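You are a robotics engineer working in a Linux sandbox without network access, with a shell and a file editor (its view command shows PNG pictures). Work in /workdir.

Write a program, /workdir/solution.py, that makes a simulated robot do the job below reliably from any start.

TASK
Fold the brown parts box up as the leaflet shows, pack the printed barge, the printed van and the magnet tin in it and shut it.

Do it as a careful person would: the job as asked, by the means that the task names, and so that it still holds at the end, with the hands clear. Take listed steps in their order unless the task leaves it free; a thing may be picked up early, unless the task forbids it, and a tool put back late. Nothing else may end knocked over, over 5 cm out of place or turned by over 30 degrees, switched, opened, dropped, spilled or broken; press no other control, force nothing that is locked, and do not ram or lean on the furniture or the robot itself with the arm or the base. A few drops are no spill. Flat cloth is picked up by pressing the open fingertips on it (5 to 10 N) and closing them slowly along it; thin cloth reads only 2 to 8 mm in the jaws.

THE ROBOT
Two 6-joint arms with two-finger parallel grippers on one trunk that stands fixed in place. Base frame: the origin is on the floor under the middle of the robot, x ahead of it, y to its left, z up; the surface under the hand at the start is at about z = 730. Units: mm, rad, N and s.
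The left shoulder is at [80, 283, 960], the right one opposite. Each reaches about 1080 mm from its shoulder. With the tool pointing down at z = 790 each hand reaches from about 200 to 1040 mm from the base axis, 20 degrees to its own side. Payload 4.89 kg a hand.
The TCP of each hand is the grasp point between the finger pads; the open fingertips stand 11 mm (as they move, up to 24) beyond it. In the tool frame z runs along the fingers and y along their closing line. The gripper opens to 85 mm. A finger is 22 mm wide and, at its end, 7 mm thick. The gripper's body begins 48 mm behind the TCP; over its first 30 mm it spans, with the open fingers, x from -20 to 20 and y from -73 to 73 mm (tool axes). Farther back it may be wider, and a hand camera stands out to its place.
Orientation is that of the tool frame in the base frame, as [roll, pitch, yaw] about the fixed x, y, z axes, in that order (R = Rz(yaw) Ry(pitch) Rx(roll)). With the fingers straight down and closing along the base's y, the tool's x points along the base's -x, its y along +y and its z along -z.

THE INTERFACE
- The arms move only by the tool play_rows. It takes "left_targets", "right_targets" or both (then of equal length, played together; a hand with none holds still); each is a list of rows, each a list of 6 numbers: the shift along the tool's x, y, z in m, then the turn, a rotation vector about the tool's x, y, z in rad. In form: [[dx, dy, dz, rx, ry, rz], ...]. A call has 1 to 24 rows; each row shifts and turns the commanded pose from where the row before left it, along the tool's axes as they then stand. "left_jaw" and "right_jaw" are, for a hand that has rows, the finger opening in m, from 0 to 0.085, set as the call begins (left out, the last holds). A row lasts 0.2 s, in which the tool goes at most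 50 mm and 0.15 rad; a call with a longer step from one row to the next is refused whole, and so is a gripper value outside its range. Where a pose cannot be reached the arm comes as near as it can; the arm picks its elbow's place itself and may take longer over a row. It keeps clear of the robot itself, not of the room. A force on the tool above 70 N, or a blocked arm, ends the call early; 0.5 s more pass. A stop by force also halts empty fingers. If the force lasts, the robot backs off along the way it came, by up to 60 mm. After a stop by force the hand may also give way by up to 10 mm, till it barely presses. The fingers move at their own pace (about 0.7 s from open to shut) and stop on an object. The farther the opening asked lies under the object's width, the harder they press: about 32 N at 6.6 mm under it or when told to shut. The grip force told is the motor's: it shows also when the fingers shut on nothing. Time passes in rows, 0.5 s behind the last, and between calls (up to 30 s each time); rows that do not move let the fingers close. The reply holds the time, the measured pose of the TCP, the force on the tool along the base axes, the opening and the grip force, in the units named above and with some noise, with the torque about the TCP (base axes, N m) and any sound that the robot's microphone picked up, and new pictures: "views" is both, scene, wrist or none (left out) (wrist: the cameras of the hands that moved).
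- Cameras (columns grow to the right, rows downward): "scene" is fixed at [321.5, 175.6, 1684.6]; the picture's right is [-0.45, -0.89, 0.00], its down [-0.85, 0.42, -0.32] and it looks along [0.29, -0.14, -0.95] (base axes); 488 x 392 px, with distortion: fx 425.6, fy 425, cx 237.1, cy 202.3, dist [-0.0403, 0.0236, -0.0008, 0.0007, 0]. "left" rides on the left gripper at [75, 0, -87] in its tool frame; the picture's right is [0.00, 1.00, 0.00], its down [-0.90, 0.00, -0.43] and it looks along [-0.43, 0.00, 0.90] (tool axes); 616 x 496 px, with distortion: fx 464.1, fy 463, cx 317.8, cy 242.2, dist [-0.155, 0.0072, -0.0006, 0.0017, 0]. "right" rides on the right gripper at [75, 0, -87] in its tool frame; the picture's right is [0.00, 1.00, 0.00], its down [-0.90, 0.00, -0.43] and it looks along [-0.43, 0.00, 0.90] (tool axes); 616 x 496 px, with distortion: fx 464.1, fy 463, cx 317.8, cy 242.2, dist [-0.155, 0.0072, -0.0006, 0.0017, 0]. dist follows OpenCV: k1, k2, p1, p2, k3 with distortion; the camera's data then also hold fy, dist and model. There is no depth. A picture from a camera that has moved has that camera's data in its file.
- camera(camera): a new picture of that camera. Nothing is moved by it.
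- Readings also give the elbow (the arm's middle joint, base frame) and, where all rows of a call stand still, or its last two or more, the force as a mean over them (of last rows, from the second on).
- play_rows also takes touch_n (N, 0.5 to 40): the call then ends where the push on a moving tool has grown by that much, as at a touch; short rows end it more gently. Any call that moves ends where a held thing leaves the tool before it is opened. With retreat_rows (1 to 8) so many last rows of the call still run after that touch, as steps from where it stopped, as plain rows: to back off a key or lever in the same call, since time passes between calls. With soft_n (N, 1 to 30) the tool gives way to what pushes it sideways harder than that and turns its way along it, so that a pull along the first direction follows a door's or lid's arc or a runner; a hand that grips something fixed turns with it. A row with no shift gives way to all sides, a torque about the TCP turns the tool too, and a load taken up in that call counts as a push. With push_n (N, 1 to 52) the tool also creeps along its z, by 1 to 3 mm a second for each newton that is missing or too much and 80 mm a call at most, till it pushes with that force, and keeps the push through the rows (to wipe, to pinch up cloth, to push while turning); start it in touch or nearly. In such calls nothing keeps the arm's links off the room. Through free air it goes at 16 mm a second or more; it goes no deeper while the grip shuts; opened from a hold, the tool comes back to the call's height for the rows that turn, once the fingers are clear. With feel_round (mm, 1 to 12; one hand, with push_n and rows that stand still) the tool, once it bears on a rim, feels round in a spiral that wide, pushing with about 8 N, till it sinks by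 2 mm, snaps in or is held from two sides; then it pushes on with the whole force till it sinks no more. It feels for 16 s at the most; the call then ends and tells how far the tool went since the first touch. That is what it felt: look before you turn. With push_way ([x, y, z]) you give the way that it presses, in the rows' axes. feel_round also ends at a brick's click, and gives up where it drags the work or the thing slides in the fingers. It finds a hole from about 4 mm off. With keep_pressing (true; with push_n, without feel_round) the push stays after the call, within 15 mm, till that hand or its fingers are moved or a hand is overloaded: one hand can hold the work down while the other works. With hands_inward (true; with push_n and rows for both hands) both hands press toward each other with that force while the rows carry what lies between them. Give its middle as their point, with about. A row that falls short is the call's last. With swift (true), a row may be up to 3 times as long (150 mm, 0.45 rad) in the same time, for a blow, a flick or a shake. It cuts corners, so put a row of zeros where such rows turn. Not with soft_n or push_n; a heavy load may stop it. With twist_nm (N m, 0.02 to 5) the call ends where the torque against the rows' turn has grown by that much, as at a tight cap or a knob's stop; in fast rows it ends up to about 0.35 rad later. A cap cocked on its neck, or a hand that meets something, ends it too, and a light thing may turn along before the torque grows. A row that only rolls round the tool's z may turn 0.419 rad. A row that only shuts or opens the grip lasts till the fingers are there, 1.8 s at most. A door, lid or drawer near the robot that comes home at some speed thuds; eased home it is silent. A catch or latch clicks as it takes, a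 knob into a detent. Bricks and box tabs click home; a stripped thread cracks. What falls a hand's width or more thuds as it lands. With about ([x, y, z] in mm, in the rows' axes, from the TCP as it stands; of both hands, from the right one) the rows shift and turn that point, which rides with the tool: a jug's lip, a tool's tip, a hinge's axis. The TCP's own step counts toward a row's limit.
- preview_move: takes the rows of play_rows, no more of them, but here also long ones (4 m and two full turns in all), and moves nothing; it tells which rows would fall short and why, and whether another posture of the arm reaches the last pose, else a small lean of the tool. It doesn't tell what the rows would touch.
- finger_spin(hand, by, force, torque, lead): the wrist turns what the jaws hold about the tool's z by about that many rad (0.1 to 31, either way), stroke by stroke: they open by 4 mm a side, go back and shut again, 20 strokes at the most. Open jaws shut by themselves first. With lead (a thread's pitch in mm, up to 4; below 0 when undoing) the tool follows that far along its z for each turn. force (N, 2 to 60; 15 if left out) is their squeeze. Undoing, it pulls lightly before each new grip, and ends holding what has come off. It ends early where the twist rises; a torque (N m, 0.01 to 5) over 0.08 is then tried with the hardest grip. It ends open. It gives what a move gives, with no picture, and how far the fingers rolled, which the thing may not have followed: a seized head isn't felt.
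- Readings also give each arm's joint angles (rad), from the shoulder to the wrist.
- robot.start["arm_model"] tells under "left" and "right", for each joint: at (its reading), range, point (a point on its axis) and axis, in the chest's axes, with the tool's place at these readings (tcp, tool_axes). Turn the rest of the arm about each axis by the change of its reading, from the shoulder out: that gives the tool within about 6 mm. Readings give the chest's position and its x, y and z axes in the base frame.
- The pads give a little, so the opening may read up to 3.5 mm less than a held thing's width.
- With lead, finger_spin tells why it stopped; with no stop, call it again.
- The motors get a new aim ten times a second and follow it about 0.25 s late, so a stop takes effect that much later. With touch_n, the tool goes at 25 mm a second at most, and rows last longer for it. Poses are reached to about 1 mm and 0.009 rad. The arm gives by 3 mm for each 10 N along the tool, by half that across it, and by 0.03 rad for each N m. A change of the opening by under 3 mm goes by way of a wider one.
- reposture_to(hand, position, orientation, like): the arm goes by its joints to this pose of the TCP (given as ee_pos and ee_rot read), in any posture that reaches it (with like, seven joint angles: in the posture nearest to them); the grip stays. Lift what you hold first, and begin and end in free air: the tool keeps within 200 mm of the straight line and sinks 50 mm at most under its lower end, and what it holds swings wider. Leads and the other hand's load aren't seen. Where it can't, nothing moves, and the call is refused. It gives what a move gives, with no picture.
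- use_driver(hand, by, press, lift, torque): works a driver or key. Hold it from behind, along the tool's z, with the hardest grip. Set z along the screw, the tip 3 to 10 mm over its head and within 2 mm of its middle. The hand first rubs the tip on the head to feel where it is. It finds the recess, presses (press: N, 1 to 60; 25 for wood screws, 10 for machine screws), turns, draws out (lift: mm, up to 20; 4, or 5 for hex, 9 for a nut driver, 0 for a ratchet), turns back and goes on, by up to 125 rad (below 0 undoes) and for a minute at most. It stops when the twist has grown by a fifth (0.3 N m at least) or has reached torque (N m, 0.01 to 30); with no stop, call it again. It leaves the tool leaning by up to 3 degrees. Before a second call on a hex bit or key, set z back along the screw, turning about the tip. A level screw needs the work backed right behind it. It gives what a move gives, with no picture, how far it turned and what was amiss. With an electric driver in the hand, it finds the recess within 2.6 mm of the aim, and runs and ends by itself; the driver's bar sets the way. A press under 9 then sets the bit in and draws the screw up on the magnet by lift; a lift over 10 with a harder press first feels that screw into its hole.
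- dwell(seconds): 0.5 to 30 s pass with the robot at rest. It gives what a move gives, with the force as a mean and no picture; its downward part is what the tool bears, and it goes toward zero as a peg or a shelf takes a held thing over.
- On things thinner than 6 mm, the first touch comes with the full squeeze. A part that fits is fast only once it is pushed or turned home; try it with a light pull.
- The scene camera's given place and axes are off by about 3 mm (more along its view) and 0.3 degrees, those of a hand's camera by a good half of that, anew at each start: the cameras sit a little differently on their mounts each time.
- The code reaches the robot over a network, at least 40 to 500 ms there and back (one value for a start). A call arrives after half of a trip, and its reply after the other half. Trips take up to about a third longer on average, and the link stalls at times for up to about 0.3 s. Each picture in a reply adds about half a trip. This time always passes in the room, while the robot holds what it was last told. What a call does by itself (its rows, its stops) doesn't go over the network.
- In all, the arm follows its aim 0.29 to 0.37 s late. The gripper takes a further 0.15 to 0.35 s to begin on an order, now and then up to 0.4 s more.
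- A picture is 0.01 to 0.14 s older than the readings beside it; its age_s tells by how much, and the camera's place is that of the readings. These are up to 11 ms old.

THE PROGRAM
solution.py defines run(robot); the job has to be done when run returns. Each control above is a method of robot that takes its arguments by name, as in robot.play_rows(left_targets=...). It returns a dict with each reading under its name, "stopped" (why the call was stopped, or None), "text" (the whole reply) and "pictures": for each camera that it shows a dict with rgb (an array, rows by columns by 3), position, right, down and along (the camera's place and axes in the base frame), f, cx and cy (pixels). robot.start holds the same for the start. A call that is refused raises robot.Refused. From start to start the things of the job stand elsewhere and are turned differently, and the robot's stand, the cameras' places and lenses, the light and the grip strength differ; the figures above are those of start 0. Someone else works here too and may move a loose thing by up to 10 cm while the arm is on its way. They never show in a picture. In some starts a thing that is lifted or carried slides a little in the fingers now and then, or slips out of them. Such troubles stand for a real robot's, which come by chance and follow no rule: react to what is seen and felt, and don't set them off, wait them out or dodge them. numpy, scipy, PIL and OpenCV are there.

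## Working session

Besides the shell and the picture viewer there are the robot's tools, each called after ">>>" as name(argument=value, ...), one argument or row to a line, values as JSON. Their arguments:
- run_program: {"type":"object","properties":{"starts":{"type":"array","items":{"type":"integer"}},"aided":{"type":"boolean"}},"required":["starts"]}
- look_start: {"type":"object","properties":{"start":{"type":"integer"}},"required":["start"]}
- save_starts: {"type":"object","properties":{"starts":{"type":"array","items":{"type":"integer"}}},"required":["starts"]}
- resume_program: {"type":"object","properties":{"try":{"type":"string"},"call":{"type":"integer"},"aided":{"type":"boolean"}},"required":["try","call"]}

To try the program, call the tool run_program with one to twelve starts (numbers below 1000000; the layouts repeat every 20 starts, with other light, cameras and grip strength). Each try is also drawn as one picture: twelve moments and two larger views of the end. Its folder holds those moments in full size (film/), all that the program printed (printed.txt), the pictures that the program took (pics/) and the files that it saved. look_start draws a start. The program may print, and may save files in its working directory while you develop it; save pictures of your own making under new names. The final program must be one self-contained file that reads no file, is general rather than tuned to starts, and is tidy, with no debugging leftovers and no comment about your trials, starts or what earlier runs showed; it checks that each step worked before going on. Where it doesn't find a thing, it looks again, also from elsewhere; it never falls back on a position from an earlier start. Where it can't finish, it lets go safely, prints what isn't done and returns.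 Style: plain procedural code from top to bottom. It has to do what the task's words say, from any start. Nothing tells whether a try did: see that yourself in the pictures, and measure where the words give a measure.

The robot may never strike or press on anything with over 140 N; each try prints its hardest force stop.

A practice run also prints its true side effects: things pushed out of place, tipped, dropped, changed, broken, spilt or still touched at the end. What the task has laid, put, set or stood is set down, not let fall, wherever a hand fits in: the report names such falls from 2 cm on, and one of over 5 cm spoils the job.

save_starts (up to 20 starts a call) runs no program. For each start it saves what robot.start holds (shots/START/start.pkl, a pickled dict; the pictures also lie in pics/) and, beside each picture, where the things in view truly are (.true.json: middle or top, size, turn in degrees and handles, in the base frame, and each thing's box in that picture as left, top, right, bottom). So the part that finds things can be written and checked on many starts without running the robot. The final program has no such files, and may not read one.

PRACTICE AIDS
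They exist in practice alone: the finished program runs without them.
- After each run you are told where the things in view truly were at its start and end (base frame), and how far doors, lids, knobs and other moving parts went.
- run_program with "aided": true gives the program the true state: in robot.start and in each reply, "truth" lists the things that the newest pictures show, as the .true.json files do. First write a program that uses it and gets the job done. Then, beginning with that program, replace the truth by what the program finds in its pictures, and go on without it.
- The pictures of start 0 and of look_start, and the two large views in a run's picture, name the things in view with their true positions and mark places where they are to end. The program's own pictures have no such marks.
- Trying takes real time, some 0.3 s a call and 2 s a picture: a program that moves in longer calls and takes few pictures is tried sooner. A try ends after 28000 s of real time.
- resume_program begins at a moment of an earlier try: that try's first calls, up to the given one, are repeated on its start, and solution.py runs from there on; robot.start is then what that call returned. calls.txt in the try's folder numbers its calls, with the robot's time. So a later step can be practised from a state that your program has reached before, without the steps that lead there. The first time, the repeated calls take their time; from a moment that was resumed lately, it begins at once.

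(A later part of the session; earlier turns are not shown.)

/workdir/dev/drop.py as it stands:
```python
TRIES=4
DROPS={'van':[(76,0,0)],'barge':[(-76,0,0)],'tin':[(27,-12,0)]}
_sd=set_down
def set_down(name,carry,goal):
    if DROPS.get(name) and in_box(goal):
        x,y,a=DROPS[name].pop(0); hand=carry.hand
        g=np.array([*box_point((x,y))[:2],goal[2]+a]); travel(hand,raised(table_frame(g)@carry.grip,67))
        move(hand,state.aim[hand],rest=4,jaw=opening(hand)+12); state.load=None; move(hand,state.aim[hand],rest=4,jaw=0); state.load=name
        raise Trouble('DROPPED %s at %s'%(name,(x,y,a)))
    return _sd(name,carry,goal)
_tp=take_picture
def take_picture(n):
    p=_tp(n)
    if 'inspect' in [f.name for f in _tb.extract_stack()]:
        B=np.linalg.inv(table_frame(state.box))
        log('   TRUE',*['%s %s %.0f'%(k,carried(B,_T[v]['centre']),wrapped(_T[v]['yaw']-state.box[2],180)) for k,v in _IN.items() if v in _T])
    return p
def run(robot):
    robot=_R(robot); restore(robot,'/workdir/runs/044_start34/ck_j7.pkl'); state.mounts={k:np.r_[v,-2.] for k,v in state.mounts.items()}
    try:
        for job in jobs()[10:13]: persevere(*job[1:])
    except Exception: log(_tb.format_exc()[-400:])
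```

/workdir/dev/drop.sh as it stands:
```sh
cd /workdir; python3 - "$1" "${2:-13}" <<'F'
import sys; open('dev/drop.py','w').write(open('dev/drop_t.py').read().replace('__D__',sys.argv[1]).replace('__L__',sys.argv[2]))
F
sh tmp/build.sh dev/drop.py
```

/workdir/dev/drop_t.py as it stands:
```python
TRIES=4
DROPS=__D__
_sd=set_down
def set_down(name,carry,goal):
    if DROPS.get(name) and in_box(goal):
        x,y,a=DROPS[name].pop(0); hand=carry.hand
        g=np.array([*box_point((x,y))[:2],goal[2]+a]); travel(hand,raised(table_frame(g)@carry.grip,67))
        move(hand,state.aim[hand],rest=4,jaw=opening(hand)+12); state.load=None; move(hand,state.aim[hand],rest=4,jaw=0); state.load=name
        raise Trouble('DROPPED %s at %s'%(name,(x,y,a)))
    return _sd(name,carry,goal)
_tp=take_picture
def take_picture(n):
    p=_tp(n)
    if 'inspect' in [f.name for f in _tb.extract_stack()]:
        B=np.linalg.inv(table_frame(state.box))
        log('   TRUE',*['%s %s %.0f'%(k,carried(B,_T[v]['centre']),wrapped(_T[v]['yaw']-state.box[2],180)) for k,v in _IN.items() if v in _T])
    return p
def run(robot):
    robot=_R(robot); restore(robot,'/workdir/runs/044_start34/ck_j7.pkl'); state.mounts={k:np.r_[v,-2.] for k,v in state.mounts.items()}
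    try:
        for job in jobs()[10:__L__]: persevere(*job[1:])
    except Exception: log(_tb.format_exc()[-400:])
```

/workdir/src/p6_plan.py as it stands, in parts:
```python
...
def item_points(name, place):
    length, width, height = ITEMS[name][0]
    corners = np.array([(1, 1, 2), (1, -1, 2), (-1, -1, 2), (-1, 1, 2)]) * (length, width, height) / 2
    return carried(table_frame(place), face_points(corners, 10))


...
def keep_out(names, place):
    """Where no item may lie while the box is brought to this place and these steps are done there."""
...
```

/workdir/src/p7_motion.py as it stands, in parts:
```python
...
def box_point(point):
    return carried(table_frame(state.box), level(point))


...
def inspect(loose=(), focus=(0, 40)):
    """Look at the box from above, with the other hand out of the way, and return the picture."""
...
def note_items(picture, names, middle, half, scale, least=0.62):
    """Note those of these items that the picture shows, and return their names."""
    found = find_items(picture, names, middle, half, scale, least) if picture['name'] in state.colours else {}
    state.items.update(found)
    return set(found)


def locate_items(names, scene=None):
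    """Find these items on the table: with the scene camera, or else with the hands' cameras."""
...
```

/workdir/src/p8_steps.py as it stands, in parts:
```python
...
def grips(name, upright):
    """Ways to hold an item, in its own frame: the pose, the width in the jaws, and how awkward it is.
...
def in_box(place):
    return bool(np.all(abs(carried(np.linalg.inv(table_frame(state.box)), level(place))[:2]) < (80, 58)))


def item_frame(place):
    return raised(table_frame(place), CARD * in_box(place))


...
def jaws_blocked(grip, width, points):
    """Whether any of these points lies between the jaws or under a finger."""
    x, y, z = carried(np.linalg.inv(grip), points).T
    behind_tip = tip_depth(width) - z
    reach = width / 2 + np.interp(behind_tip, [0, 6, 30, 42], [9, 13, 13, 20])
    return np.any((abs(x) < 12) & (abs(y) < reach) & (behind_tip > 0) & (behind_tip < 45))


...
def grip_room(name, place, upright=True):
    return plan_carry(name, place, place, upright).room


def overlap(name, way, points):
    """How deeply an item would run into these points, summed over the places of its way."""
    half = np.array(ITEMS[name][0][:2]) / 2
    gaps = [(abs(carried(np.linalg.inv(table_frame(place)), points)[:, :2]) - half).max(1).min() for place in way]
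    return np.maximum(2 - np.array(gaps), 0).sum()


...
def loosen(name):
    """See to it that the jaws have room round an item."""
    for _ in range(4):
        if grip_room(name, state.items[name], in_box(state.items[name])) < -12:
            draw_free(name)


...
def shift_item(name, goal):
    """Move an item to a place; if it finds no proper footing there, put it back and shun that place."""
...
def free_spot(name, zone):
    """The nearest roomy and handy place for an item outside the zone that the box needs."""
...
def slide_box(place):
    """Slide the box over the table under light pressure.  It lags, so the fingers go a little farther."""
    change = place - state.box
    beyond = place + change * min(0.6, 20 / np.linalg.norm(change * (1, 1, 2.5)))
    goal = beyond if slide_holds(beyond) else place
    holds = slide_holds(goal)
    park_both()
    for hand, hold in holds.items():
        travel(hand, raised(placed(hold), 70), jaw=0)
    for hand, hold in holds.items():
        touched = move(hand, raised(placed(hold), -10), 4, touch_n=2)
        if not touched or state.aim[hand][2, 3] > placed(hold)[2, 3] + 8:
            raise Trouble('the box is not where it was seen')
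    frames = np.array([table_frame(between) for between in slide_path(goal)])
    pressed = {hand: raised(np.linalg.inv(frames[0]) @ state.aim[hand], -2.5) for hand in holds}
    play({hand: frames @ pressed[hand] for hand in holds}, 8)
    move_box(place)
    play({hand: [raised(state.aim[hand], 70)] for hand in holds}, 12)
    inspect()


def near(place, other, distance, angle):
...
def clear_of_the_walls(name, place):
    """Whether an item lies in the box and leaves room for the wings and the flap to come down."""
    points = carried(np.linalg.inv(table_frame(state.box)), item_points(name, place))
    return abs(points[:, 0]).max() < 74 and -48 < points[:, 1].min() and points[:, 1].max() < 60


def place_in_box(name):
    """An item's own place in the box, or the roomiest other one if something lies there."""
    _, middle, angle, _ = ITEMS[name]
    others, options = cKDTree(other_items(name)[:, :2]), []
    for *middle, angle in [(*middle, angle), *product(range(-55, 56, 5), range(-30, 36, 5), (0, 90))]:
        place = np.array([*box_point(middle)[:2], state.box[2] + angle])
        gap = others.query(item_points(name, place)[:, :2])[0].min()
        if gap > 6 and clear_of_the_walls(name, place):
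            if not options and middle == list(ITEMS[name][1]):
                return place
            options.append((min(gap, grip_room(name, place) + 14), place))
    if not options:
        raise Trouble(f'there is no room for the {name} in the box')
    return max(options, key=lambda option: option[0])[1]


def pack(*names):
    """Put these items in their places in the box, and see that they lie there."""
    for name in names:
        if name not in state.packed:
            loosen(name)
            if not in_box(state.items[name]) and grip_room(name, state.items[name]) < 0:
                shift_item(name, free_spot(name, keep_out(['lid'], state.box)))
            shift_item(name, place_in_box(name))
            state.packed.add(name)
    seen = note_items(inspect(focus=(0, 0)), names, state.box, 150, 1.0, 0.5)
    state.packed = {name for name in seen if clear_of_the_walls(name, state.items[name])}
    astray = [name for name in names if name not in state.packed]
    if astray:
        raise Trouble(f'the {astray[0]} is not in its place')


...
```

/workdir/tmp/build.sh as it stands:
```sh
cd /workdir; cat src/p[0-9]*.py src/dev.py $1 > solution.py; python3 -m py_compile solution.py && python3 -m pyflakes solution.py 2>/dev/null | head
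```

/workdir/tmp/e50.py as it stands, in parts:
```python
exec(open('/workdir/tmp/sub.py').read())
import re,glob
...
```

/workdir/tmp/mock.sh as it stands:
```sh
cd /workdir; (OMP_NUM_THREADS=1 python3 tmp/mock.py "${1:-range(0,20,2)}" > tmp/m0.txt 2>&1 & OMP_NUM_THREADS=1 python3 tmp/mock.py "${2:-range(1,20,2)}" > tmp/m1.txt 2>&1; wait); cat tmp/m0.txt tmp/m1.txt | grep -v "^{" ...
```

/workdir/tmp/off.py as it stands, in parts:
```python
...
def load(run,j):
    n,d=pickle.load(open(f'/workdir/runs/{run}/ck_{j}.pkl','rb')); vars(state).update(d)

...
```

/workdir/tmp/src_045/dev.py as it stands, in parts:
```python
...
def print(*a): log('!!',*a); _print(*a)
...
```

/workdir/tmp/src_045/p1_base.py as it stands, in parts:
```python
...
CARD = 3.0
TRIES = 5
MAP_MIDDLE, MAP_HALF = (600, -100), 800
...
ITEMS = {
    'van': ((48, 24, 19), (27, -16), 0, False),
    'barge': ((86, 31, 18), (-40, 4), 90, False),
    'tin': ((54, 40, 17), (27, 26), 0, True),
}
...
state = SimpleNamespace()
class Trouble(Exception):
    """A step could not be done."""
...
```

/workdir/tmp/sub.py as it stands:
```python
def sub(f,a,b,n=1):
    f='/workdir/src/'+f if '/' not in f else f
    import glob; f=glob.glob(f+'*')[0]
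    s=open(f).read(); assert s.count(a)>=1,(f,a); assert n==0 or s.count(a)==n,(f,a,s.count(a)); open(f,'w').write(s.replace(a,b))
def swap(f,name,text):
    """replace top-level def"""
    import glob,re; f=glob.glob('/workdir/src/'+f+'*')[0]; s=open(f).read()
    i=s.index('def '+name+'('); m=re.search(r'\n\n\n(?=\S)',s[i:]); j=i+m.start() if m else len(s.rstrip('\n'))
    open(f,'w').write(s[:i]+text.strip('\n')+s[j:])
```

View /workdir/runs/050_start34/film.png

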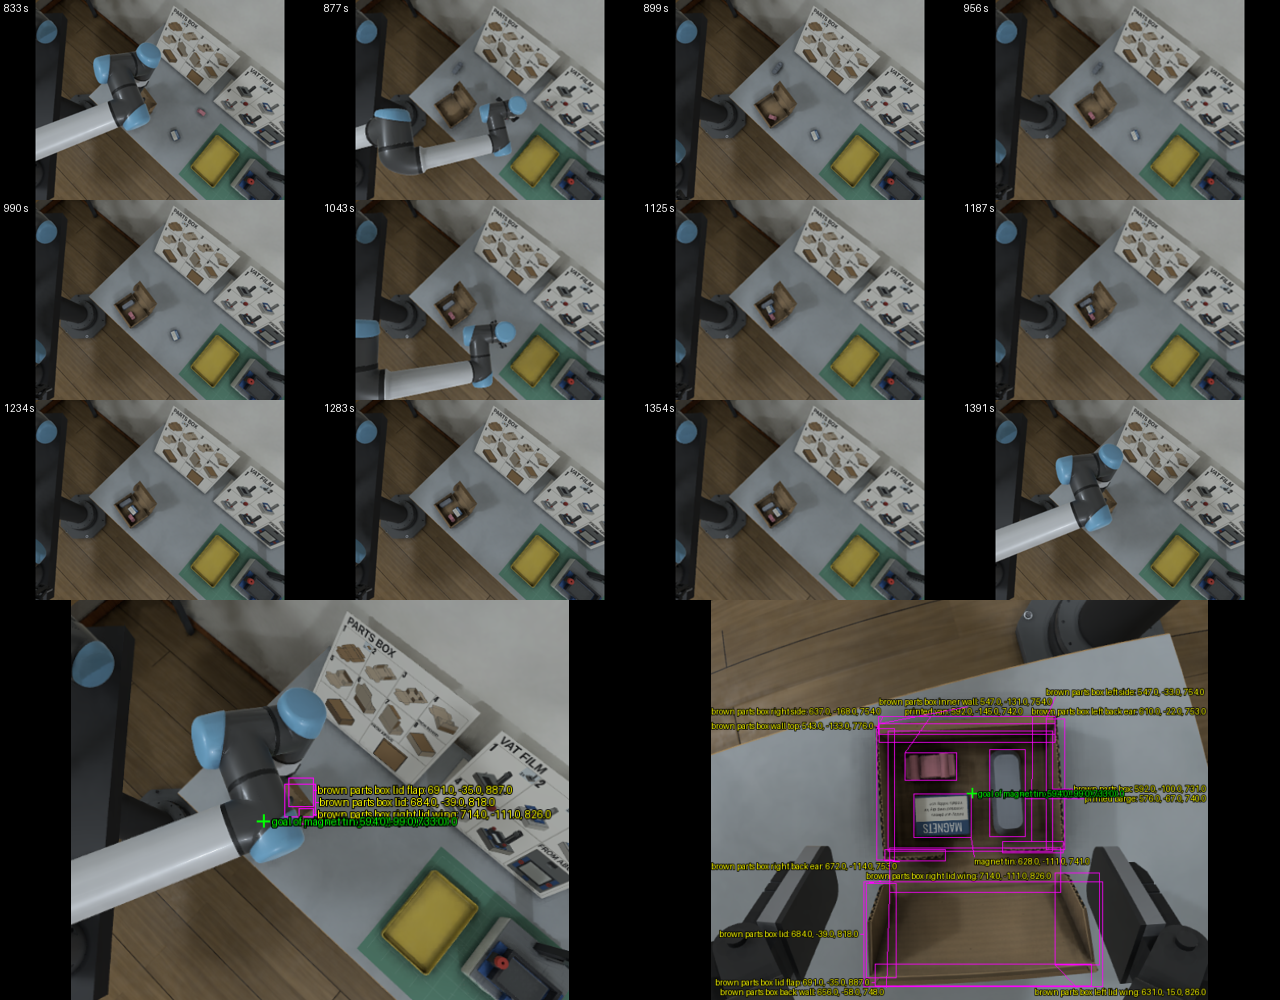

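```bash
cd /workdir && python3 - <<'E'
exec(open('/workdir/tmp/sub.py').read())
sub('p9',"""        inspect()
        locate_items([name for name in ITEMS if name not in state.packed], scene)
""","""        at_the_box = note_items(inspect(), ITEMS, state.box, 150, 1.0)
        locate_items([name for name in ITEMS if name not in at_the_box | state.packed], scene)
""")
sub('p1','TRIES = 5','TRIES = 6')
E
sed -i 's/^TRIES=4$//' dev/drop_t.py; sh dev/drop.sh "{'van':[(98,0,90)],'barge':[(-25,-50,90)],'tin':[(66,30,0)]}" 15
```

```text
(no output)
```

>>> resume_program(
  try="044_start34",
  call=279,
  aided=true,
)

```text
start 34: the program ran to its end; ended at 1186 s after 104 calls; force stops 0; side effects: none; picture: runs/051_start34/film.png
truly, at the start (base frame, mm): brown parts box middle [711.0, -56.0, 731.0], turned -74.0 degrees; printed barge middle [633.0, 168.0, 739.0], turned -128.0 degrees; brown parts box inside top [712.0, -55.0, 733.0], turned -74.0 degrees; printed van middle [1000.0, -129.0, 739.0], turned 139.0 degrees; magnet tin middle [837.0, -254.0, 738.0], turned -71.0 degrees; brown parts box right front ear middle [657.0, -180.0, 731.0], turned to -0.0 degrees (shut 90.0, open 0.0); brown parts box left front ear middle [598.0, 20.0, 731.0], turned to -0.0 degrees (shut 90.0, open 0.0); brown parts box left side middle [682.0, 44.0, 731.0], turned to 0.0 degrees (shut 90.0, open 0.0); brown parts box right side middle [740.0, -156.0, 731.0], turned to 0.0 degrees (shut 90.0, open 0.0); brown parts box left back ear middle [762.0, 67.0, 731.0], turned to 0.0 degrees (shut 90.0, open 0.0); brown parts box right back ear middle [820.0, -132.0, 731.0], turned to 0.0 degrees (shut 90.0, open 0.0); brown parts box wall top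 middle [605.0, -87.0, 731.0], turned to -0.0 degrees (shut 90.0, open 0.0); brown parts box front wall middle [630.0, -79.0, 731.0], turned to -0.0 degrees (shut 90.0, open 0.0); brown parts box inner wall middle [581.0, -94.0, 731.0], turned to 0.0 degrees (shut 90.0, open 0.0); brown parts box left lid wing middle [844.0, 81.0, 731.0], turned to 0.0 degrees (shut 90.0, open 0.0); brown parts box back wall middle [792.0, -32.0, 731.0], turned to -0.0 degrees (shut 90.0, open 0.0)
truly, at the end (base frame, mm): brown parts box middle [592.0, -99.0, 731.0], turned -56.0 degrees; printed barge middle [574.0, -66.0, 740.0], turned 34.0 degrees; brown parts box inside top [593.0, -99.0, 733.0], turned -56.0 degrees; printed van middle [609.0, -128.0, 742.0], turned -91.0 degrees; magnet tin middle [837.0, -254.0, 738.0], turned -71.0 degrees; brown parts box lid flap middle [690.0, -33.0, 887.0], turned to 50.8 degrees (shut 90.0, open 0.0); brown parts box lid middle [683.0, -38.0, 818.0], turned to 25.0 degrees (shut 90.0, open 0.0); brown parts box right lid wing middle [713.0, -109.0, 826.0], turned to 93.7 degrees (shut 90.0, open 0.0); brown parts box left lid wing middle [630.0, 16.0, 826.0], turned to 97.9 degrees (shut 90.0, open 0.0); brown parts box back wall middle [656.0, -56.0, 748.0], turned to 46.4 degrees (shut 90.0, open 0.0); brown parts box right back ear middle [672.0, -113.0, 753.0], turned to 87.6 degrees (shut 90.0, open 0.0); brown parts box left back ear middle [609.0, -21.0, 753.0], turned to 90.0 degrees (shut 90.0, open 0.0); brown parts box wall top middle [543.0, -132.0, 776.0], turned to 92.7 degrees (shut 90.0, open 0.0); brown parts box right side middle [637.0, -167.0, 754.0], turned to 91.1 degrees (shut 90.0, open 0.0); brown parts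 box left side middle [546.0, -32.0, 754.0], turned to 91.0 degrees (shut 90.0, open 0.0); brown parts box inner wall middle [546.0, -130.0, 754.0], turned to 86.4 degrees (shut 90.0, open 0.0)
truly, parts that move: brown parts box right front ear turns from 90 (shut) to 0 (open) degrees: -0 at the start, -0 to -0 on the way, -0 at the end; brown parts box left front ear turns from 90 (shut) to 0 (open) degrees: -0 at the start, -0 to 89.6 on the way, 89.6 at the end; brown parts box left side turns from 90 (shut) to 0 (open) degrees: 0 at the start, 0 to 91.1 on the way, 91 at the end; brown parts box right side turns from 90 (shut) to 0 (open) degrees: 0 at the start, 0 to 91.2 on the way, 91.1 at the end; brown parts box left back ear turns from 90 (shut) to 0 (open) degrees: 0 at the start, 0 to 90 on the way, 90 at the end; brown parts box right back ear turns from 90 (shut) to 0 (open) degrees: 0 at the start, 0 to 87.6 on the way, 87.6 at the end; brown parts box wall top turns from 90 (shut) to 0 (open) degrees: -0 at the start, -0 to 92.7 on the way, 92.7 at the end; brown parts box front wall turns from 90 (shut) to 0 (open) degrees: -0 at the start, -0 to 89.4 on the way, 89.4 at the end
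pack: DROPPED van at (98, 0, 90)
pack: DROPPED barge at (-25, -50, 90)
pack: there is no room for the tin in the box
pack: there is no room for the tin in the box
pack: there is no room for the tin in the box
pack: there is no room for the tin in the box
pack: there is no room for the tin in the box
pack: there is no room for the tin in the box
```

```bash
cd /workdir && grep -E "TRUE|!!|ITEMS|draw_free|Trace|Error" runs/051_start34/log.txt | cut -c1-170 | head -30
```

```text
   ITEMS ['van'] van (array([ 2.5, -1.6]), 8)
   ITEMS ['van'] van (array([ 1.5, -2.6]), -1)
!! pack: DROPPED van at (98, 0, 90)
   TRUE van [92.8 57.3  9. ] -88 tin [262.1 116.    8. ] -15 barge [-202.   181.3    9. ] -72
   ITEMS ['van', 'barge', 'tin'] van (array([ 3. , -3.2]), 6)
   ITEMS ['van', 'barge', 'tin'] van (array([ 2.7, -3.9]), 6)
   ITEMS ['barge', 'tin'] barge (array([ 0.7, -0.9]), -1) tin (array([ 2.7, -2.9]), -1)
   ITEMS ['van'] van (array([ 0.7, -0.9]), 0)
   ITEMS ['van'] van (array([ 1.7, -0.9]), 0)
   TRUE van [ 25.1 -16.6  12. ] -2 tin [263.1 115.9   8. ] -15 barge [-200.8  183.2    9. ] -72
   ITEMS ['van', 'barge', 'tin'] van (array([ 1.3, -1.2]), 1)
   ITEMS ['van'] van (array([ 1.6, -1.5]), 1)
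   ITEMS ['barge'] barge (array([-0.3, -1.9]), -1)
!! pack: DROPPED barge at (-25, -50, 90)
   TRUE van [ 27.1 -13.2  12. ] -8 tin [263.1 116.4   8. ] -15 barge [-23.9 -31.9  10. ] -10
   ITEMS ['van', 'barge', 'tin'] van (array([ 1.2, -1.8]), 1) barge (array([ 0.2, -0.5]), 0)
   ITEMS ['van', 'barge', 'tin'] van (array([ 1.2, -2.1]), 1) barge (array([ 0.2, -0.1]), 0)
   ITEMS ['tin'] tin (array([ 3.2, -2.1]), -1)
345 1057s draw_free<loosen<pack r [-23.3 -32.6  45.4] F[-0.6 -0.1 -0.1] op0.0 
346 1058s draw_free<loosen<pack r [-23.6 -33.   43.3] F[-1.   0.3  0.9] op0.0 stopped in row 3 (right hand): the force on the tool changed by as much as was asked; the co
347 1059s draw_free<loosen<pack r [-23.8 -32.6  43.3] F[ 1.2 -3.   5.5] op0.0 
348 1061s draw_free<loosen<pack r [-23.3 -17.5  43.3] F[-0.8 -3.7  5. ] op0.0 
349 1064s retreat<draw_free<loosen r [-22.9 -16.5 110. ] F[-0.1 -0.   0.1] op0.0 
   TRUE van [29.7 -5.7 12. ] -28 tin [263.  116.2   8. ] -15 barge [-24.4 -16.4  10. ] -10
   ITEMS ['van', 'barge', 'tin'] van (array([ 2.3, -1.1]), 0) barge (array([ 1.3, -1.8]), 0)
   ITEMS ['barge'] barge (array([ 0.3, -0.8]), 0)
   TRUE van [31.3 -2.3 12. ] -35 tin [263.6 115.6   8. ] -15 barge [-39.6   3.5  10. ] 90
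   ITEMS ['van', 'barge', 'tin'] van (array([ 1.2, -2.5]), -2) barge (array([-0.5, -2.8]), -1)
   ITEMS ['van', 'barge'] van (array([ 1.5, -1.5]), 1) barge (array([ 0.5, -2.5]), -1)
!! pack: there is no room for the tin in the box
```

```bash
cd /workdir && python3 - <<'E'
exec(open('/workdir/tmp/sub.py').read())
swap('p8','place_in_box','''
def place_in_box(name):
    _, middle, angle, _ = ITEMS[name]
    return np.array([*box_point(middle)[:2], state.box[2] + angle])


def takes_the_place(other, name):
    """Whether another item lies in this one's place in the box, or where the jaws have to go there."""
    place, (grip, width, _) = place_in_box(name), next(grips(name, True))
    points = item_points(other, state.items[other])
    return overlap(name, [place], points) > 1 or jaws_blocked(item_frame(place) @ grip, width, points)


def put_aside(name):
    loosen(name)
    shift_item(name, free_spot(name, keep_out(['lid'], state.box)))


def pack_next(name):
    """Put an item in the box; or first move aside what takes its place, or itself if it is hard to get at."""
    hindering = [other for other in ITEMS if other != name and takes_the_place(other, name)]
    if hindering:
        put_aside(hindering[-1])
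    elif not in_box(state.items[name]) and grip_room(name, state.items[name]) < 0:
        put_aside(name)
    else:
        loosen(name)
        shift_item(name, place_in_box(name))
        state.packed.add(name)
''')
swap('p8','pack','''
def pack(*names):
    """Put these items in the box in their order, and see that they lie there."""
    for _ in range(8):
        waiting = [name for name in names if name not in state.packed]
        if waiting:
            pack_next(waiting[0])
    seen = note_items(inspect(focus=(0, 0)), names, state.box, 150, 1.0, 0.5)
    state.packed &= {name for name in seen if clear_of_the_walls(name, state.items[name])}
    astray = [name for name in names if name not in state.packed]
    if astray:
        raise Trouble(f'the {astray[0]} is not in its place')
''')
E
cat > tmp/t9.py <<'E'
exec(open('/workdir/tmp/off.py').read())
load('044_start34','j7')
def B(x,y,a): return np.array([*box_point((x,y))[:2],state.box[2]+a])
for n in ITEMS: state.items[n]=place_in_box(n)
print({(a,b):bool(takes_the_place(a,b)) for a in ITEMS for b in ITEMS if a!=b})
for o,n in (('van','barge'),('van','tin'),('barge','tin')):
  for ax,d in ((0,1),(0,-1),(1,1),(1,-1),(2,1),(2,-1)):
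    for k in range(60):
        p=np.array([*ITEMS[o][1],ITEMS[o][2]],float); p[ax]+=d*k; state.items[o]=B(*p)
        if takes_the_place(o,n): print(o,n,'xya'[ax],d*k); break
E
python3 tmp/t9.py; awk 'length>120{print FILENAME": "FNR}' src/p*.py
```

```text
{('van', 'barge'): False, ('van', 'tin'): False, ('barge', 'van'): False, ('barge', 'tin'): False, ('tin', 'van'): True, ('tin', 'barge'): False}
van barge x -15
van tin y 9
van tin a 25
van tin a -25
barge tin x 12
barge tin a -23
```

```bash
cd /workdir && sh dev/drop.sh "{'van':[(98,0,90)],'barge':[(-25,-50,90)],'tin':[(66,30,0)]}" 15; (sh tmp/mock.sh > tmp/mock_out.txt 2>&1 &)
```

```text
(no output)
```

>>> resume_program(
  try="044_start34",
  call=279,
  aided=true,
)

```text
start 34: the program ran to its end; ended at 1508 s after 210 calls; force stops 0; side effects: none; picture: runs/052_start34/film.png
truly, at the start (base frame, mm): brown parts box middle [711.0, -56.0, 731.0], turned -74.0 degrees; printed barge middle [633.0, 168.0, 739.0], turned -128.0 degrees; brown parts box inside top [712.0, -55.0, 733.0], turned -74.0 degrees; printed van middle [1000.0, -129.0, 739.0], turned 139.0 degrees; magnet tin middle [837.0, -254.0, 738.0], turned -71.0 degrees; brown parts box right front ear middle [657.0, -180.0, 731.0], turned to -0.0 degrees (shut 90.0, open 0.0); brown parts box left front ear middle [598.0, 20.0, 731.0], turned to -0.0 degrees (shut 90.0, open 0.0); brown parts box left side middle [682.0, 44.0, 731.0], turned to 0.0 degrees (shut 90.0, open 0.0); brown parts box right side middle [740.0, -156.0, 731.0], turned to 0.0 degrees (shut 90.0, open 0.0); brown parts box left back ear middle [762.0, 67.0, 731.0], turned to 0.0 degrees (shut 90.0, open 0.0); brown parts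 box right back ear middle [820.0, -132.0, 731.0], turned to 0.0 degrees (shut 90.0, open 0.0); brown parts box wall top middle [605.0, -87.0, 731.0], turned to -0.0 degrees (shut 90.0, open 0.0); brown parts box front wall middle [630.0, -79.0, 731.0], turned to -0.0 degrees (shut 90.0, open 0.0); brown parts box inner wall middle [581.0, -94.0, 731.0], turned to 0.0 degrees (shut 90.0, open 0.0); brown parts box left lid wing middle [844.0, 81.0, 731.0], turned to 0.0 degrees (shut 90.0, open 0.0); brown parts box back wall middle [792.0, -32.0, 731.0], turned to -0.0 degrees (shut 90.0, open 0.0)
truly, at the end (base frame, mm): brown parts box middle [586.0, -105.0, 731.0], turned -56.0 degrees; printed barge middle [572.0, -69.0, 740.0], turned 34.0 degrees; brown parts box inside top [587.0, -104.0, 733.0], turned -56.0 degrees; printed van middle [587.0, -131.0, 745.0], turned 123.0 degrees; magnet tin middle [626.0, -116.0, 741.0], turned 124.0 degrees
truly, parts that move: brown parts box right front ear turns from 90 (shut) to 0 (open) degrees: -0 at the start, -0 to 89.6 on the way, 89.6 at the end; brown parts box left front ear turns from 90 (shut) to 0 (open) degrees: -0 at the start, -0 to -0 on the way, -0 at the end; brown parts box left side turns from 90 (shut) to 0 (open) degrees: 0 at the start, 0 to 91.1 on the way, 91 at the end; brown parts box right side turns from 90 (shut) to 0 (open) degrees: 0 at the start, 0 to 91.2 on the way, 91 at the end; brown parts box left back ear turns from 90 (shut) to 0 (open) degrees: 0 at the start, 0 to 90.1 on the way, 89.4 at the end; brown parts box right back ear turns from 90 (shut) to 0 (open) degrees: 0 at the start, 0 to 90 on the way, 89.4 at the end; brown parts box wall top turns from 90 (shut)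 to 0 (open) degrees: -0 at the start, -0 to 92.7 on the way, 92.5 at the end; brown parts box front wall turns from 90 (shut) to 0 (open) degrees: -0 at the start, -0 to 90.2 on the way, 89.4 at the end
pack: DROPPED van at (98, 0, 90)
pack: DROPPED barge at (-25, -50, 90)
pack: DROPPED tin at (66, 30, 0)
pack: the van is not in its place
```

```bash
cd /workdir; grep -E "TRUE|!!|draw_free|Trace|Error|LID" runs/052_start34/log.txt | cut -c1-150 | head -50; cat tmp/mock_out.txt | cut -c1-260
```

```text
!! pack: DROPPED van at (98, 0, 90)
   TRUE van [112.3  68.3  12. ] 89 tin [262.1 116.    8. ] -15 barge [-202.   181.3    9. ] -72
   TRUE van [ 20.9 -13.8  15. ] -8 tin [261.9 117.9   8. ] -15 barge [-202.5  181.2    9. ] -72
!! pack: DROPPED barge at (-25, -50, 90)
   TRUE van [ 22.3 -10.1  15. ] -11 tin [263.1 117.4   8. ] -15 barge [-21.9 -31.1  10. ] -9
347 1067s draw_free<loosen<pack_next l [-21.5 -33.4  44.1] F[0.6 0.3 2.2] op0.0 
348 1068s draw_free<loosen<pack_next l [-21.6 -33.3  44.1] F[ 0.9 -0.   0. ] op0.0 stopped in row 2 (left hand): the force on the tool changed by as m
349 1069s draw_free<loosen<pack_next l [-21.6 -33.4  44.1] F[0.  0.6 2.4] op0.0 
350 1071s draw_free<loosen<pack_next l [-28.4 -19.1  44.2] F[ 0.2 -1.9  2.4] op0.0 
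351 1074s retreat<draw_free<loosen l [-29.  -18.  113.3] F[ 0.3  0.1 -0.2] op0.0 
   TRUE van [22.3 -6.5 15. ] -18 tin [263.1 117.4   8. ] -15 barge [-27.1 -19.1  10. ] -10
   TRUE van [21.3 -8.5 15. ] -19 tin [261.9 116.8   8. ] -15 barge [-40.2   3.9  10. ] -90
!! pack: DROPPED tin at (66, 30, 0)
   TRUE van [270.8 170.4  12. ] 22 tin [ 8.7 34.4 11. ] -2 barge [-39.3   6.6  10. ] 90
406 1258s draw_free<loosen<pack_next l [ 9.4 35.5 45.6] F[ 0.2 -0.8 -0.6] op0.0 
407 1259s draw_free<loosen<pack_next l [ 9.3 35.4 43.7] F[-0.9  0.3  0.9] op0.0 stopped in row 3 (left hand): the force on the tool changed by as much
408 1260s draw_free<loosen<pack_next l [10.  35.  43.8] F[-0.5  0.5  2.3] op0.0 
409 1262s draw_free<loosen<pack_next l [25.2 33.6 43.8] F[0.5 0.2 0. ] op0.0 
410 1265s retreat<draw_free<loosen l [ 24.8  34.3 112.5] F[0.3 0.5 0.6] op0.0 
   TRUE van [270.4 171.1  12. ] 22 tin [21.6 33.2 11. ] -2 barge [-39.7   7.2  10. ] 90
   TRUE van [270.4 169.9  12. ] 22 tin [26.5 25.  11. ] -0 barge [-39.7   6.   10. ] 90
!! pack: the van is not in its place
   TRUE van [271.6 170.7  12. ] 22 tin [27.2 26.6 11. ] -0 barge [-39.    7.8  10. ] 90
   TRUE van [ 21.  -15.3  15. ] -1 tin [30.4 25.4 11. ] -0 barge [-39.3   6.1  10. ] 90
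   LID True
0 ok 1059s 344 calls ['barge[-105.  -90.]', 'slide[ 0.  0. 20.]'] {'pin<press_wall_top': (-4, 'l arm 5 at [501.  41. 815.] barge')} 18s
1 ok 972s 321 calls ['slide[-75. -45.   0.]'] {'pin<press_wall_top': (-6, 'l arm 5 at [465.   5. 817.] None'), 'leave_inner_wall<fold_front': (-5, 'r arm 8 at [528. -39. 750.] None')} 11s
2 ok 1030s 331 calls ['slide[-60.  45. -40.]', 'slide[-15.   0.   0.]'] {'pin<press_wall_top': (-6, 'l arm 5 at [434.  38. 817.] tin'), 'leave_inner_wall<fold_front': (-5, 'r arm 8 at [451. -37. 750.] tin')} 18s
3 ok 1060s 346 calls ['slide[-60. -75.   0.]', 'slide[-15. 105.  40.]'] {'pin<press_wall_top': (-6, 'r arm 5 at [619. 111. 817.] tin'), 'leave_inner_wall<fold_front': (-5, 'l arm 8 at [555. 152. 750.] tin')} 18s
4 ok 1019s 331 calls ['slide[45. 60.  0.]', 'slide[-75. -45.   0.]'] {'pin<press_wall_top': (-6, 'l arm 5 at [530. -97. 817.] tin'), 'leave_inner_wall<fold_front': (-5, 'r arm 8 at [ 599. -129.  750.] tin')} 11s
5 ok 1016s 328 calls ['slide[-60.   0.   0.]'] {'pin<press_wall_top': (-6, 'l arm 5 at [524. 127. 817.] tin'), 'leave_inner_wall<fold_front': (-5, 'r arm 8 at [552.  55. 750.] tin')} 7s
6 ok 959s 318 calls [] {'pin<press_wall_top': (-4, 'l arm 5 at [505. -94. 815.] tin'), 'retreat<withdraw': (-14, 'r reach spin138 at [775.  48. 909.] tin'), 'retreat<travel': (-12, 'r reach spin133 at [697.  24. 975.] tin')} 10s
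7 ok 1014s 333 calls ['slide[30. 15. 20.]', 'slide[-30.   0.   0.]'] {'pin<press_wall_top': (-6, 'l arm 5 at [470. -10. 817.] tin'), 'leave_inner_wall<fold_front': (-5, 'r arm 8 at [523. -66. 750.] tin')} 12s
8 ok 988s 325 calls ['slide[-15.  30.   0.]', 'slide[-45. -30.   0.]'] {'pin<press_wall_top': (-6, 'l arm 5 at [517. -36. 817.] tin'), 'leave_inner_wall<fold_front': (-5, 'r arm 8 at [589. -63. 750.] tin')} 12s
9 ok 1018s 333 calls ['slide[-75. -15.   0.]', 'slide[15. 30.  0.]'] {'pin<press_wall_top': (-6, 'r arm 5 at [748.  70. 817.] tin'), 'leave_inner_wall<fold_front': (-5, 'l arm 8 at [695. 125. 750.] tin')} 11s
10 ok 1032s 333 calls ['slide[ 15. -90.   0.]'] {'pin<press_wall_top': (-4, 'l arm 5 at [528.  32. 815.] tin')} 14s
11 ok 1058s 341 calls ['slide[  0. -45.   0.]', 'slide[-75.   0.   0.]', 'tin[-30.   0.]'] {'pin<press_wall_top': (-6, 'l arm 5 at [550.  77. 817.] tin'), 'leave_inner_wall<fold_front': (-5, 'r arm 8 at [590.  11. 750.] tin')} 16s
12 ok 1007s 330 calls ['slide[-15. -15.   0.]', 'slide[-60. -15.   0.]'] {'pin<press_wall_top': (-6, 'l arm 5 at [493. -96. 817.] tin'), 'leave_inner_wall<fold_front': (-5, 'r arm 8 at [ 545. -152.  750.] tin')} 9s
13 ok 1025s 335 calls ['slide[  0. -15.  20.]', 'slide[-30. -45.   0.]'] {'pin<press_wall_top': (-5, 'l arm 5 at [314.  43. 817.] tin'), 'leave_inner_wall<fold_front': (-4, 'r arm 8 at [367. -12. 750.] tin')} 13s
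14 ok 1060s 347 calls ['slide[-15. -15.   0.]', 'slide[-105.  -30.   20.]', 'van[-90. -30.]'] {'pin<press_wall_top': (-6, 'l arm 5 at [621. -14. 817.] tin'), 'leave_inner_wall<fold_front': (-5, 'r arm 8 at [656. -83. 750.] tin')} 16s
15 ok 1133s 363 calls ['slide[120. 135.  20.]', 'barge[ 150. -330.]', 'slide[ -75. -165.    0.]'] {'pin<press_wall_top': (-4, 'l arm 5 at [ 360. -225.  815.] barge')} 59s
16 ok 1030s 337 calls ['slide[30. 45.  0.]', 'slide[-30. -75.   0.]', 'van[-15. -15.]'] {'pin<press_wall_top': (-6, 'l arm 5 at [541. -27. 817.] tin'), 'leave_inner_wall<fold_front': (-5, 'r arm 8 at [602. -73. 750.] tin')} 21s
17 ok 1039s 340 calls ['slide[30. 45.  0.]', 'van[ 45. -15.]', 'slide[-60. -60.   0.]'] {'pin<press_wall_top': (-6, 'l arm 5 at [491.  12. 817.] van'), 'leave_inner_wall<fold_front': (-5, 'r arm 8 at [559. -22. 750.] van')} 36s
18 ok 1043s 341 calls ['slide[  0. 105.  40.]', 'tin[-75.   0.]'] {'pin<press_wall_top': (-6, 'r arm 5 at [690.  21. 817.] tin'), 'leave_inner_wall<fold_front': (-5, 'l arm 8 at [634.  72. 750.] tin')} 13s
19 ok 1068s 344 calls ['slide[-90.  15.   0.]', 'barge[ 465. -210.]'] {'pin<press_wall_top': (-6, 'l arm 9 at [726.  65. 817.] barge'), 'leave_inner_wall<fold_front': (-5, 'r arm 12 at [670.  13. 750.] barge')} 31s
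```

```bash
cd /workdir && awk '/TRUE van \[21.3/{f=1} f{print} /DROPPED tin/{exit}' runs/052_start34/log.txt | grep -v "fit \|SEE" | cut -c1-150 | head -60; cat tmp/mock.py | head -80
```

```text
   TRUE van [21.3 -8.5 15. ] -19 tin [261.9 116.8   8. ] -15 barge [-40.2   3.9  10. ] -90
   ITEMS ['van', 'barge', 'tin'] van (array([ 0.8, -4.6]), 0) barge (array([-0.2, -2.6]), -1)
   ITEMS ['van', 'barge'] van (array([ 1.4, -3.9]), 0) barge (array([ 0.4, -1.9]), -1)
367 1131s retreat<glide<travel r [  4.5   3.4 141.6] F[-0.1  0.8 -0.4] op85.4 
368 CAM right take_picture<pick<shift_item bw=46 fw=89 iw=86 lbe=90 llw=98 l=25 lf=51 rbe=88 rlw=94 rs=91 wt=93
   ITEMS ['van'] van (array([ 0.4, -0.9]), 0)
369 1134s retreat<glide<pick r [ 8.6  0.3 92. ] F[-0.2 -0.7 -0.2] op36.4 
370 1138s pick<shift_item<put_aside r [18.8 -6.2 31.1] F[-0.1 -0.   1.1] op36.4 
371 1140s pick<shift_item<put_aside r [18.7 -6.1 31.4] F[0.  0.2 1.4] op18.4 
372 1143s retreat<glide<pick r [11.8 -4.6 98.4] F[ 0.1  0.2 -1.3] op18.4 
373 1149s retreat<glide<travel r [129.2   5.6 127.8] F[-0.   0.1 -0.8] op18.4 
374 1152s retreat<glide<travel r [166.6   7.5  93.8] F[0.2 1.1 0.1] op18.4 
375 1156s set_down<set_down<shift_item r [170.    7.2  28.4] F[ 0.2 -0.5  0.2] op18.4 stopped in row 18 (right hand): the force on the tool changed by
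376 1159s set_down<set_down<shift_item r [169.3   7.8  28.4] F[-0.1 -0.1 -0.2] op26.8 
377 1162s retreat<set_down<set_down r [170.9   8.3 108. ] F[-0.8  0.2 -0.6] op26.8 
378 1167s retreat<glide<travel r [163.9   7.5 139.5] F[-0.1 -0.1  0.7] op85.1 
379 CAM right take_picture<pick<shift_item bw=46 fw=89 iw=86 lbe=90 l=25 lf=51 rbe=88 rfe=90 rlw=94 rs=91 wt=93
   ITEMS ['van'] van (array([ 1.4, -0.9]), 2)
380 1170s retreat<glide<pick r [165.4   8.1  86.7] F[ 0.3  0.4 -0.3] op46.5 
381 1173s pick<shift_item<pack_next r [167.7  12.5  28.3] F[-0.4 -0.4  0.1] op46.5 
382 1175s pick<shift_item<pack_next r [167.7  12.3  28.1] F[0.1 0.7 0.9] op16.4 
383 1178s retreat<glide<pick r [168.2  11.5  94. ] F[0.4 0.4 0.1] op16.4 
384 1182s retreat<glide<travel r [ 28.7 -16.5  93.1] F[ 0.7  0.4 -0.4] op16.4 
385 1186s set_down<set_down<shift_item r [ 25.  -16.2  30.8] F[ 0.4 -0.3  0.4] op16.4 stopped in row 18 (right hand): the force on the tool changed by
386 1188s set_down<set_down<shift_item r [ 25.  -16.2  30.8] F[-0.2  0.9 -1. ] op25.5 
387 1191s retreat<set_down<set_down r [ 24.7 -15.7 112. ] F[ 0.2  0.7 -0.4] op25.5 
388 1200s retreat<glide<travel r [265.8 120.2 132.3] F[-0.6 -0.2 -0.2] op85.4 
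389 1201s retreat<glide<travel r [265.8 120.2 132.4] F[-0.   0.6 -0.7] op85.4 
390 CAM right take_picture<pick<shift_item bw=46 fw=89 iw=86 llw=98 l=25 lf=51 rbe=88 rlw=94 rs=91 wt=93
   ITEMS ['tin'] tin (array([ 2. , -0.9]), -1)
391 1204s retreat<glide<pick r [265.3 117.1  85.4] F[0.1 0.1 0. ] op76.0 
392 1207s pick<shift_item<pack_next r [267.8 116.4  26.3] F[0.2 0.2 0.2] op76.0 
393 1210s pick<shift_item<pack_next r [268.1 116.2  26.9] F[ 0.  -0.5  2.3] op55.3 
394 1212s retreat<glide<pick r [267.1 115.5  90.5] F[-0.5  0.2 -0.6] op55.3 
395 1216s retreat<glide<travel r [65.  30.3 90.9] F[-0.3 -0.9 -0.4] op55.3 
396 1218s set_down<shift_item<pack_next r [65.  30.3 90.9] F[-0.3  0.2  0.6] op68.1 
397 1220s set_down<shift_item<pack_next r [65.  30.3 90.9] F[ 0.2 -0.2 -0.1] op0.0 
!! pack: DROPPED tin at (66, 30, 0)
# kinematic mock: python3 tmp/mock.py A B
exec(open('/workdir/tmp/off.py').read().replace('def start(k)','def start0(k)').replace('pic,T=start(k)','pic,T=start0(k)'))
import traceback
def peek(*a): pass
log=_box=peek
def why(h,path,op,other):
    C,R,sp=arm_spheres(h,path,op); a=arm_joints(h,path)
    bar=np.linalg.norm(np.maximum(C[...,[0,2]]-[160,800],0),axis=-1)-R; sc=state.scenery.query(C)[0]-R-4
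    ot=(np.linalg.norm(C[:,:,None]-other[0][0],axis=-1)-R[:,None]-other[1]).min(2)
    v={'reach':sp.min(),'bar':bar.min(),'scen':sc.min(),'arm':ot.min()}; k=min(v,key=v.get)
    ex={'reach':'spin%.0f'%abs(a.spin).max(),'bar':bar.min(0).argmin(),'scen':sc.min(0).argmin(),'arm':ot.min(0).argmin()}[k]
    return f'{h[0]} {k} {ex} at {np.round(path[-1][:3,3])} {CUR[0]}'
class Mock:
    class Refused(Exception): pass
    def __init__(s,st): s.start=st; s.t=0; s.n=0; s.op={h:85. for h in HANDS}; state.reading=st; s.P={h:measured(h) for h in HANDS}; s.worst={}
    def rd(s,stopped=None):
        r={'stopped':stopped,'text':'','clock':s.t}; s.n+=1
        for h in HANDS: r.update({h+'_ee_pos':s.P[h][:3,3].copy(),h+'_ee_rot':Rotation.from_matrix(s.P[h][:3,:3]).as_euler('xyz'),h+'_force':np.zeros(3),h+'_opening':s.op[h]})
        return r
    def dwell(s,seconds): s.t+=seconds; return s.rd()
    def play_rows(s,**k):
        fr=sys._getframe(1); names=[]
        while fr: names.append(fr.f_code.co_name); fr=fr.f_back
        names=[n for n in names if n not in('play','move','nudge','glide')]; stopped=None
        for h in HANDS:
            if h+'_targets' not in k: continue
            if h+'_jaw' in k:
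                assert 0<=k[h+'_jaw']<=0.085; s.op[h]=k[h+'_jaw']*1000
                if names[0]=='pick' and s.op[h]==0: s.op[h]=sys._getframe(3).f_locals['width']
            path=[]
            for r in k[h+'_targets']:
                assert np.linalg.norm(r[:3])<=0.05 and np.linalg.norm(r[3:])<=0.15
                s.P[h]=s.P[h]@pose(np.array(r[:3])*1000,Rotation.from_rotvec(r[3:]).as_matrix()); path.append(s.P[h])
            if 'push_n' in k: s.P[h]=raised(s.P[h],-8)
            o=OTHER[h]; c=clearance(h,np.array(path),s.op[h],[state.scenery],arm_spheres(o,s.P[o][None],s.op[o])).min()
            key='<'.join(names[:2])
            if c<-3 and len(k[h+'_targets']) and not (names[0]=='slide_box' and 'right_targets' in k and 'left_targets' in k): s.worst[key]=min(s.worst.get(key,(0,)),(round(c),why(h,np.array(path),s.op[h],arm_spheres(o,s.P[o][None],s.op[o]))))
            n=len(path)
            if 'touch_n' in k and names[0] in('touch_table','slide_box','set_down'):
                stopped='touch'; s.P[h]=raised(s.P[h],{'touch_table':4,'slide_box':8,'set_down':7}[names[0]])
        s.t+=n*0.2+0.8; TIME[names[0]]=TIME.get(names[0],0)+n*0.2+0.8
        return s.rd(stopped)
CUR=[None]; TIME={}
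_pick=pick
def pick(name,goal): CUR[0]=name; return _pick(name,goal)
take_picture=lambda name:{'name':name}
see_box=lambda *a:True
note_items=lambda p,names,*a:set(names)
force=lambda *a:13 if sys._getframe(1).f_code.co_name!='roll_front' else 15+sys._getframe(1).f_locals['reach']*2+10
box_felt=lambda *a:None
top_view=top_view
_lid=lid_is_down
def lid_is_down():
    try: _lid()
    except KeyError: pass
    return True
_mr=best_place
def best_place(n):
    r=_mr(n)
    if np.any(r!=state.box): EV.append('slide%s'%np.round(r-state.box))
    return r
_si=shift_item
def shift_item(n,g):
    if not in_box(g): EV.append('%s%s'%(n,np.round(g-state.items[n])[:2]))
    _si(n,g)
KS=eval(sys.argv[1])
if __name__=='__main__':
  for k in KS:
    st=pickle.load(open(f'/workdir/shots/{k}/start.pkl','rb')); m=Mock(st); start(m); EV=[]; t0=time.time()
    pic,T=setup(k); state.items={n:np.array([*T[x]['centre'][:2],T[x]['yaw']]) for n,x in NAMES.items() if x in T}
    for name in state.items:
        spot = np.int32((state.items[name][:2] - MAP_MIDDLE + MAP_HALF) * CELL)
        state.bare |= cv2.circle(np.zeros(state.bare.shape, np.uint8), spot, int(45 * CELL), 1, -1) > 0
    finish_map(); TRIES=1; res='ok'
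    try:
        for h in HANDS: glide(h,raised(state.aim[h],max(0,1050-state.aim[h][2,3])),jaw=0); park(h)
        for j in jobs()[1:]:
            if j[3] is pack and j[-1] not in state.items: continue
            persevere(*j[1:])
        for h in HANDS: park(h)
```

```bash
cd /workdir && ls runs/052_start34/pics/*.png | tail -22 | xargs -n1 basename | tr '\n' ' '; grep -c " CAM " runs/052_start34/log.txt; grep " CAM " runs/052_start34/log.txt | cut -c1-60 | cat -n | sed -n 12,28p
```

```text
382_left.png 395_scene.png 397_right.png 407_right.png 410_right.png 420_right.png 422_right.png 434_right.png 445_right.png 456_scene.png 458_right.png 470_right.png 472_right.png 483_right.png 485_scene.png 487_right.png 489_right.png 499_right.png 510_right.png 520_right.png 526_left.png 546_right.png 29
    12	356 CAM right take_picture<pick<shift_item bw=46 fw=89 iw=86
    13	366 CAM right take_picture<look_from<look_down bw=46 iw=86 l
    14	368 CAM right take_picture<pick<shift_item bw=46 fw=89 iw=86
    15	379 CAM right take_picture<pick<shift_item bw=46 fw=89 iw=86
    16	390 CAM right take_picture<pick<shift_item bw=46 fw=89 iw=86
    17	400 CAM scene take_picture<look_again 
    18	402 CAM right take_picture<look_from<look_down bw=46 iw=86 l
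    19	414 CAM right take_picture<look_from<look_down bw=46 iw=86 l
    20	416 CAM right take_picture<pick<shift_item bw=46 fw=89 iw=86
    21	426 CAM right take_picture<look_from<look_down bw=46 iw=86 l
    22	428 CAM scene take_picture<look_again 
    23	430 CAM right take_picture<look_from<look_down bw=46 iw=86 l
    24	432 CAM right take_picture<pick<shift_item bw=46 fw=89 iw=86
    25	442 CAM right take_picture<pick<shift_item bw=46 fw=89 iw=86
    26	452 CAM right take_picture<pick<shift_item bw=46 fw=89 iw=86
    27	462 CAM right take_picture<look_from<look_down bw=46 iw=86 l
    28	468 CAM left take_picture<look_from<begin bw=46 fw=90 iw=86 
```

```bash
cd /workdir && python3 - <<'E'
from PIL import Image
import glob
P=sorted(glob.glob('runs/052_start34/pics/*.png')); P=[p for p in P if '/000_' not in p][-29:]
ims=[Image.open(P[i]).convert('RGB').resize((616,496)) for i in (14,15,16,17)]
print([P[i] for i in (14,15,16,17)])
M=Image.new('RGB',(1232,992))
for i,m in enumerate(ims): M.paste(m,(i%2*616,i//2*496))
M.resize((1000,805)).save('tmp/a.png')
E
```

```text
['runs/052_start34/pics/434_right.png', 'runs/052_start34/pics/445_right.png', 'runs/052_start34/pics/456_scene.png', 'runs/052_start34/pics/458_right.png']
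```

View /workdir/tmp/a.png

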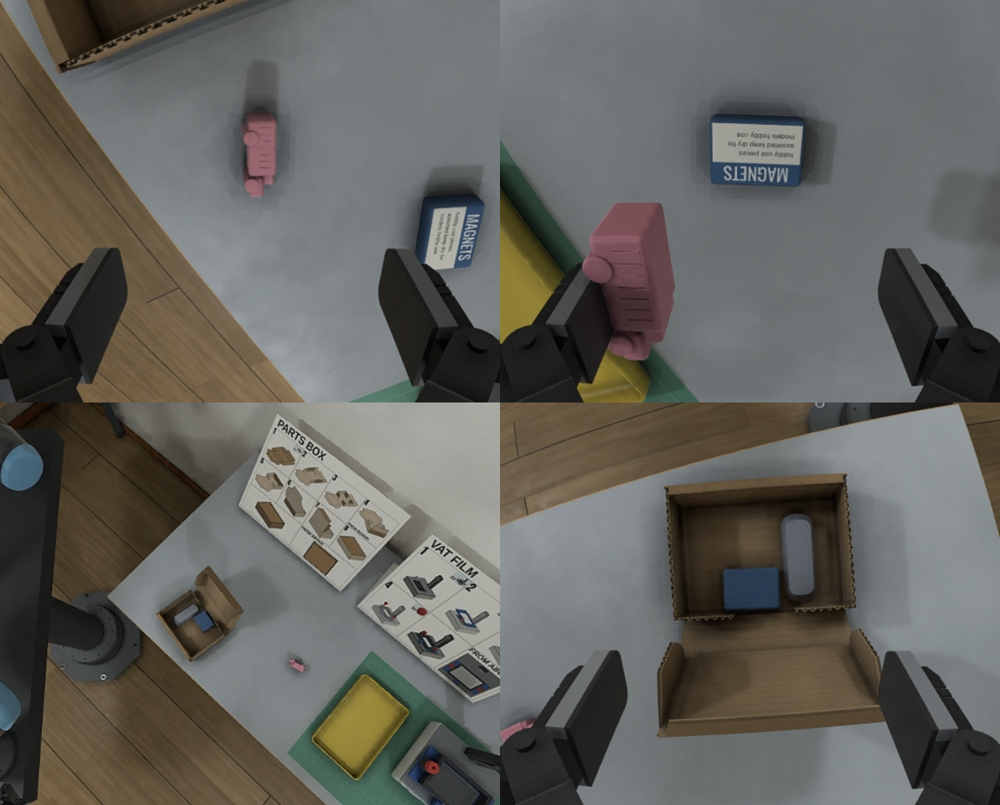

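```bash
cd /workdir && cat src/p[0-9]*.py > solution.py && python3 -m py_compile solution.py && rm -rf tmp/src_053 && cp -r src tmp/src_053 && grep -nE "truth|open\(|pickle|log\(|peek" solution.py; awk 'length>120' solution.py | wc -l; wc -l solution.py
```

```text
253:    logs = np.log(cv2.remap(cv2.GaussianBlur(rgb, (0, 0), 0.7), u, v, cv2.INTER_LINEAR) + 4)
0
1897 solution.py
```

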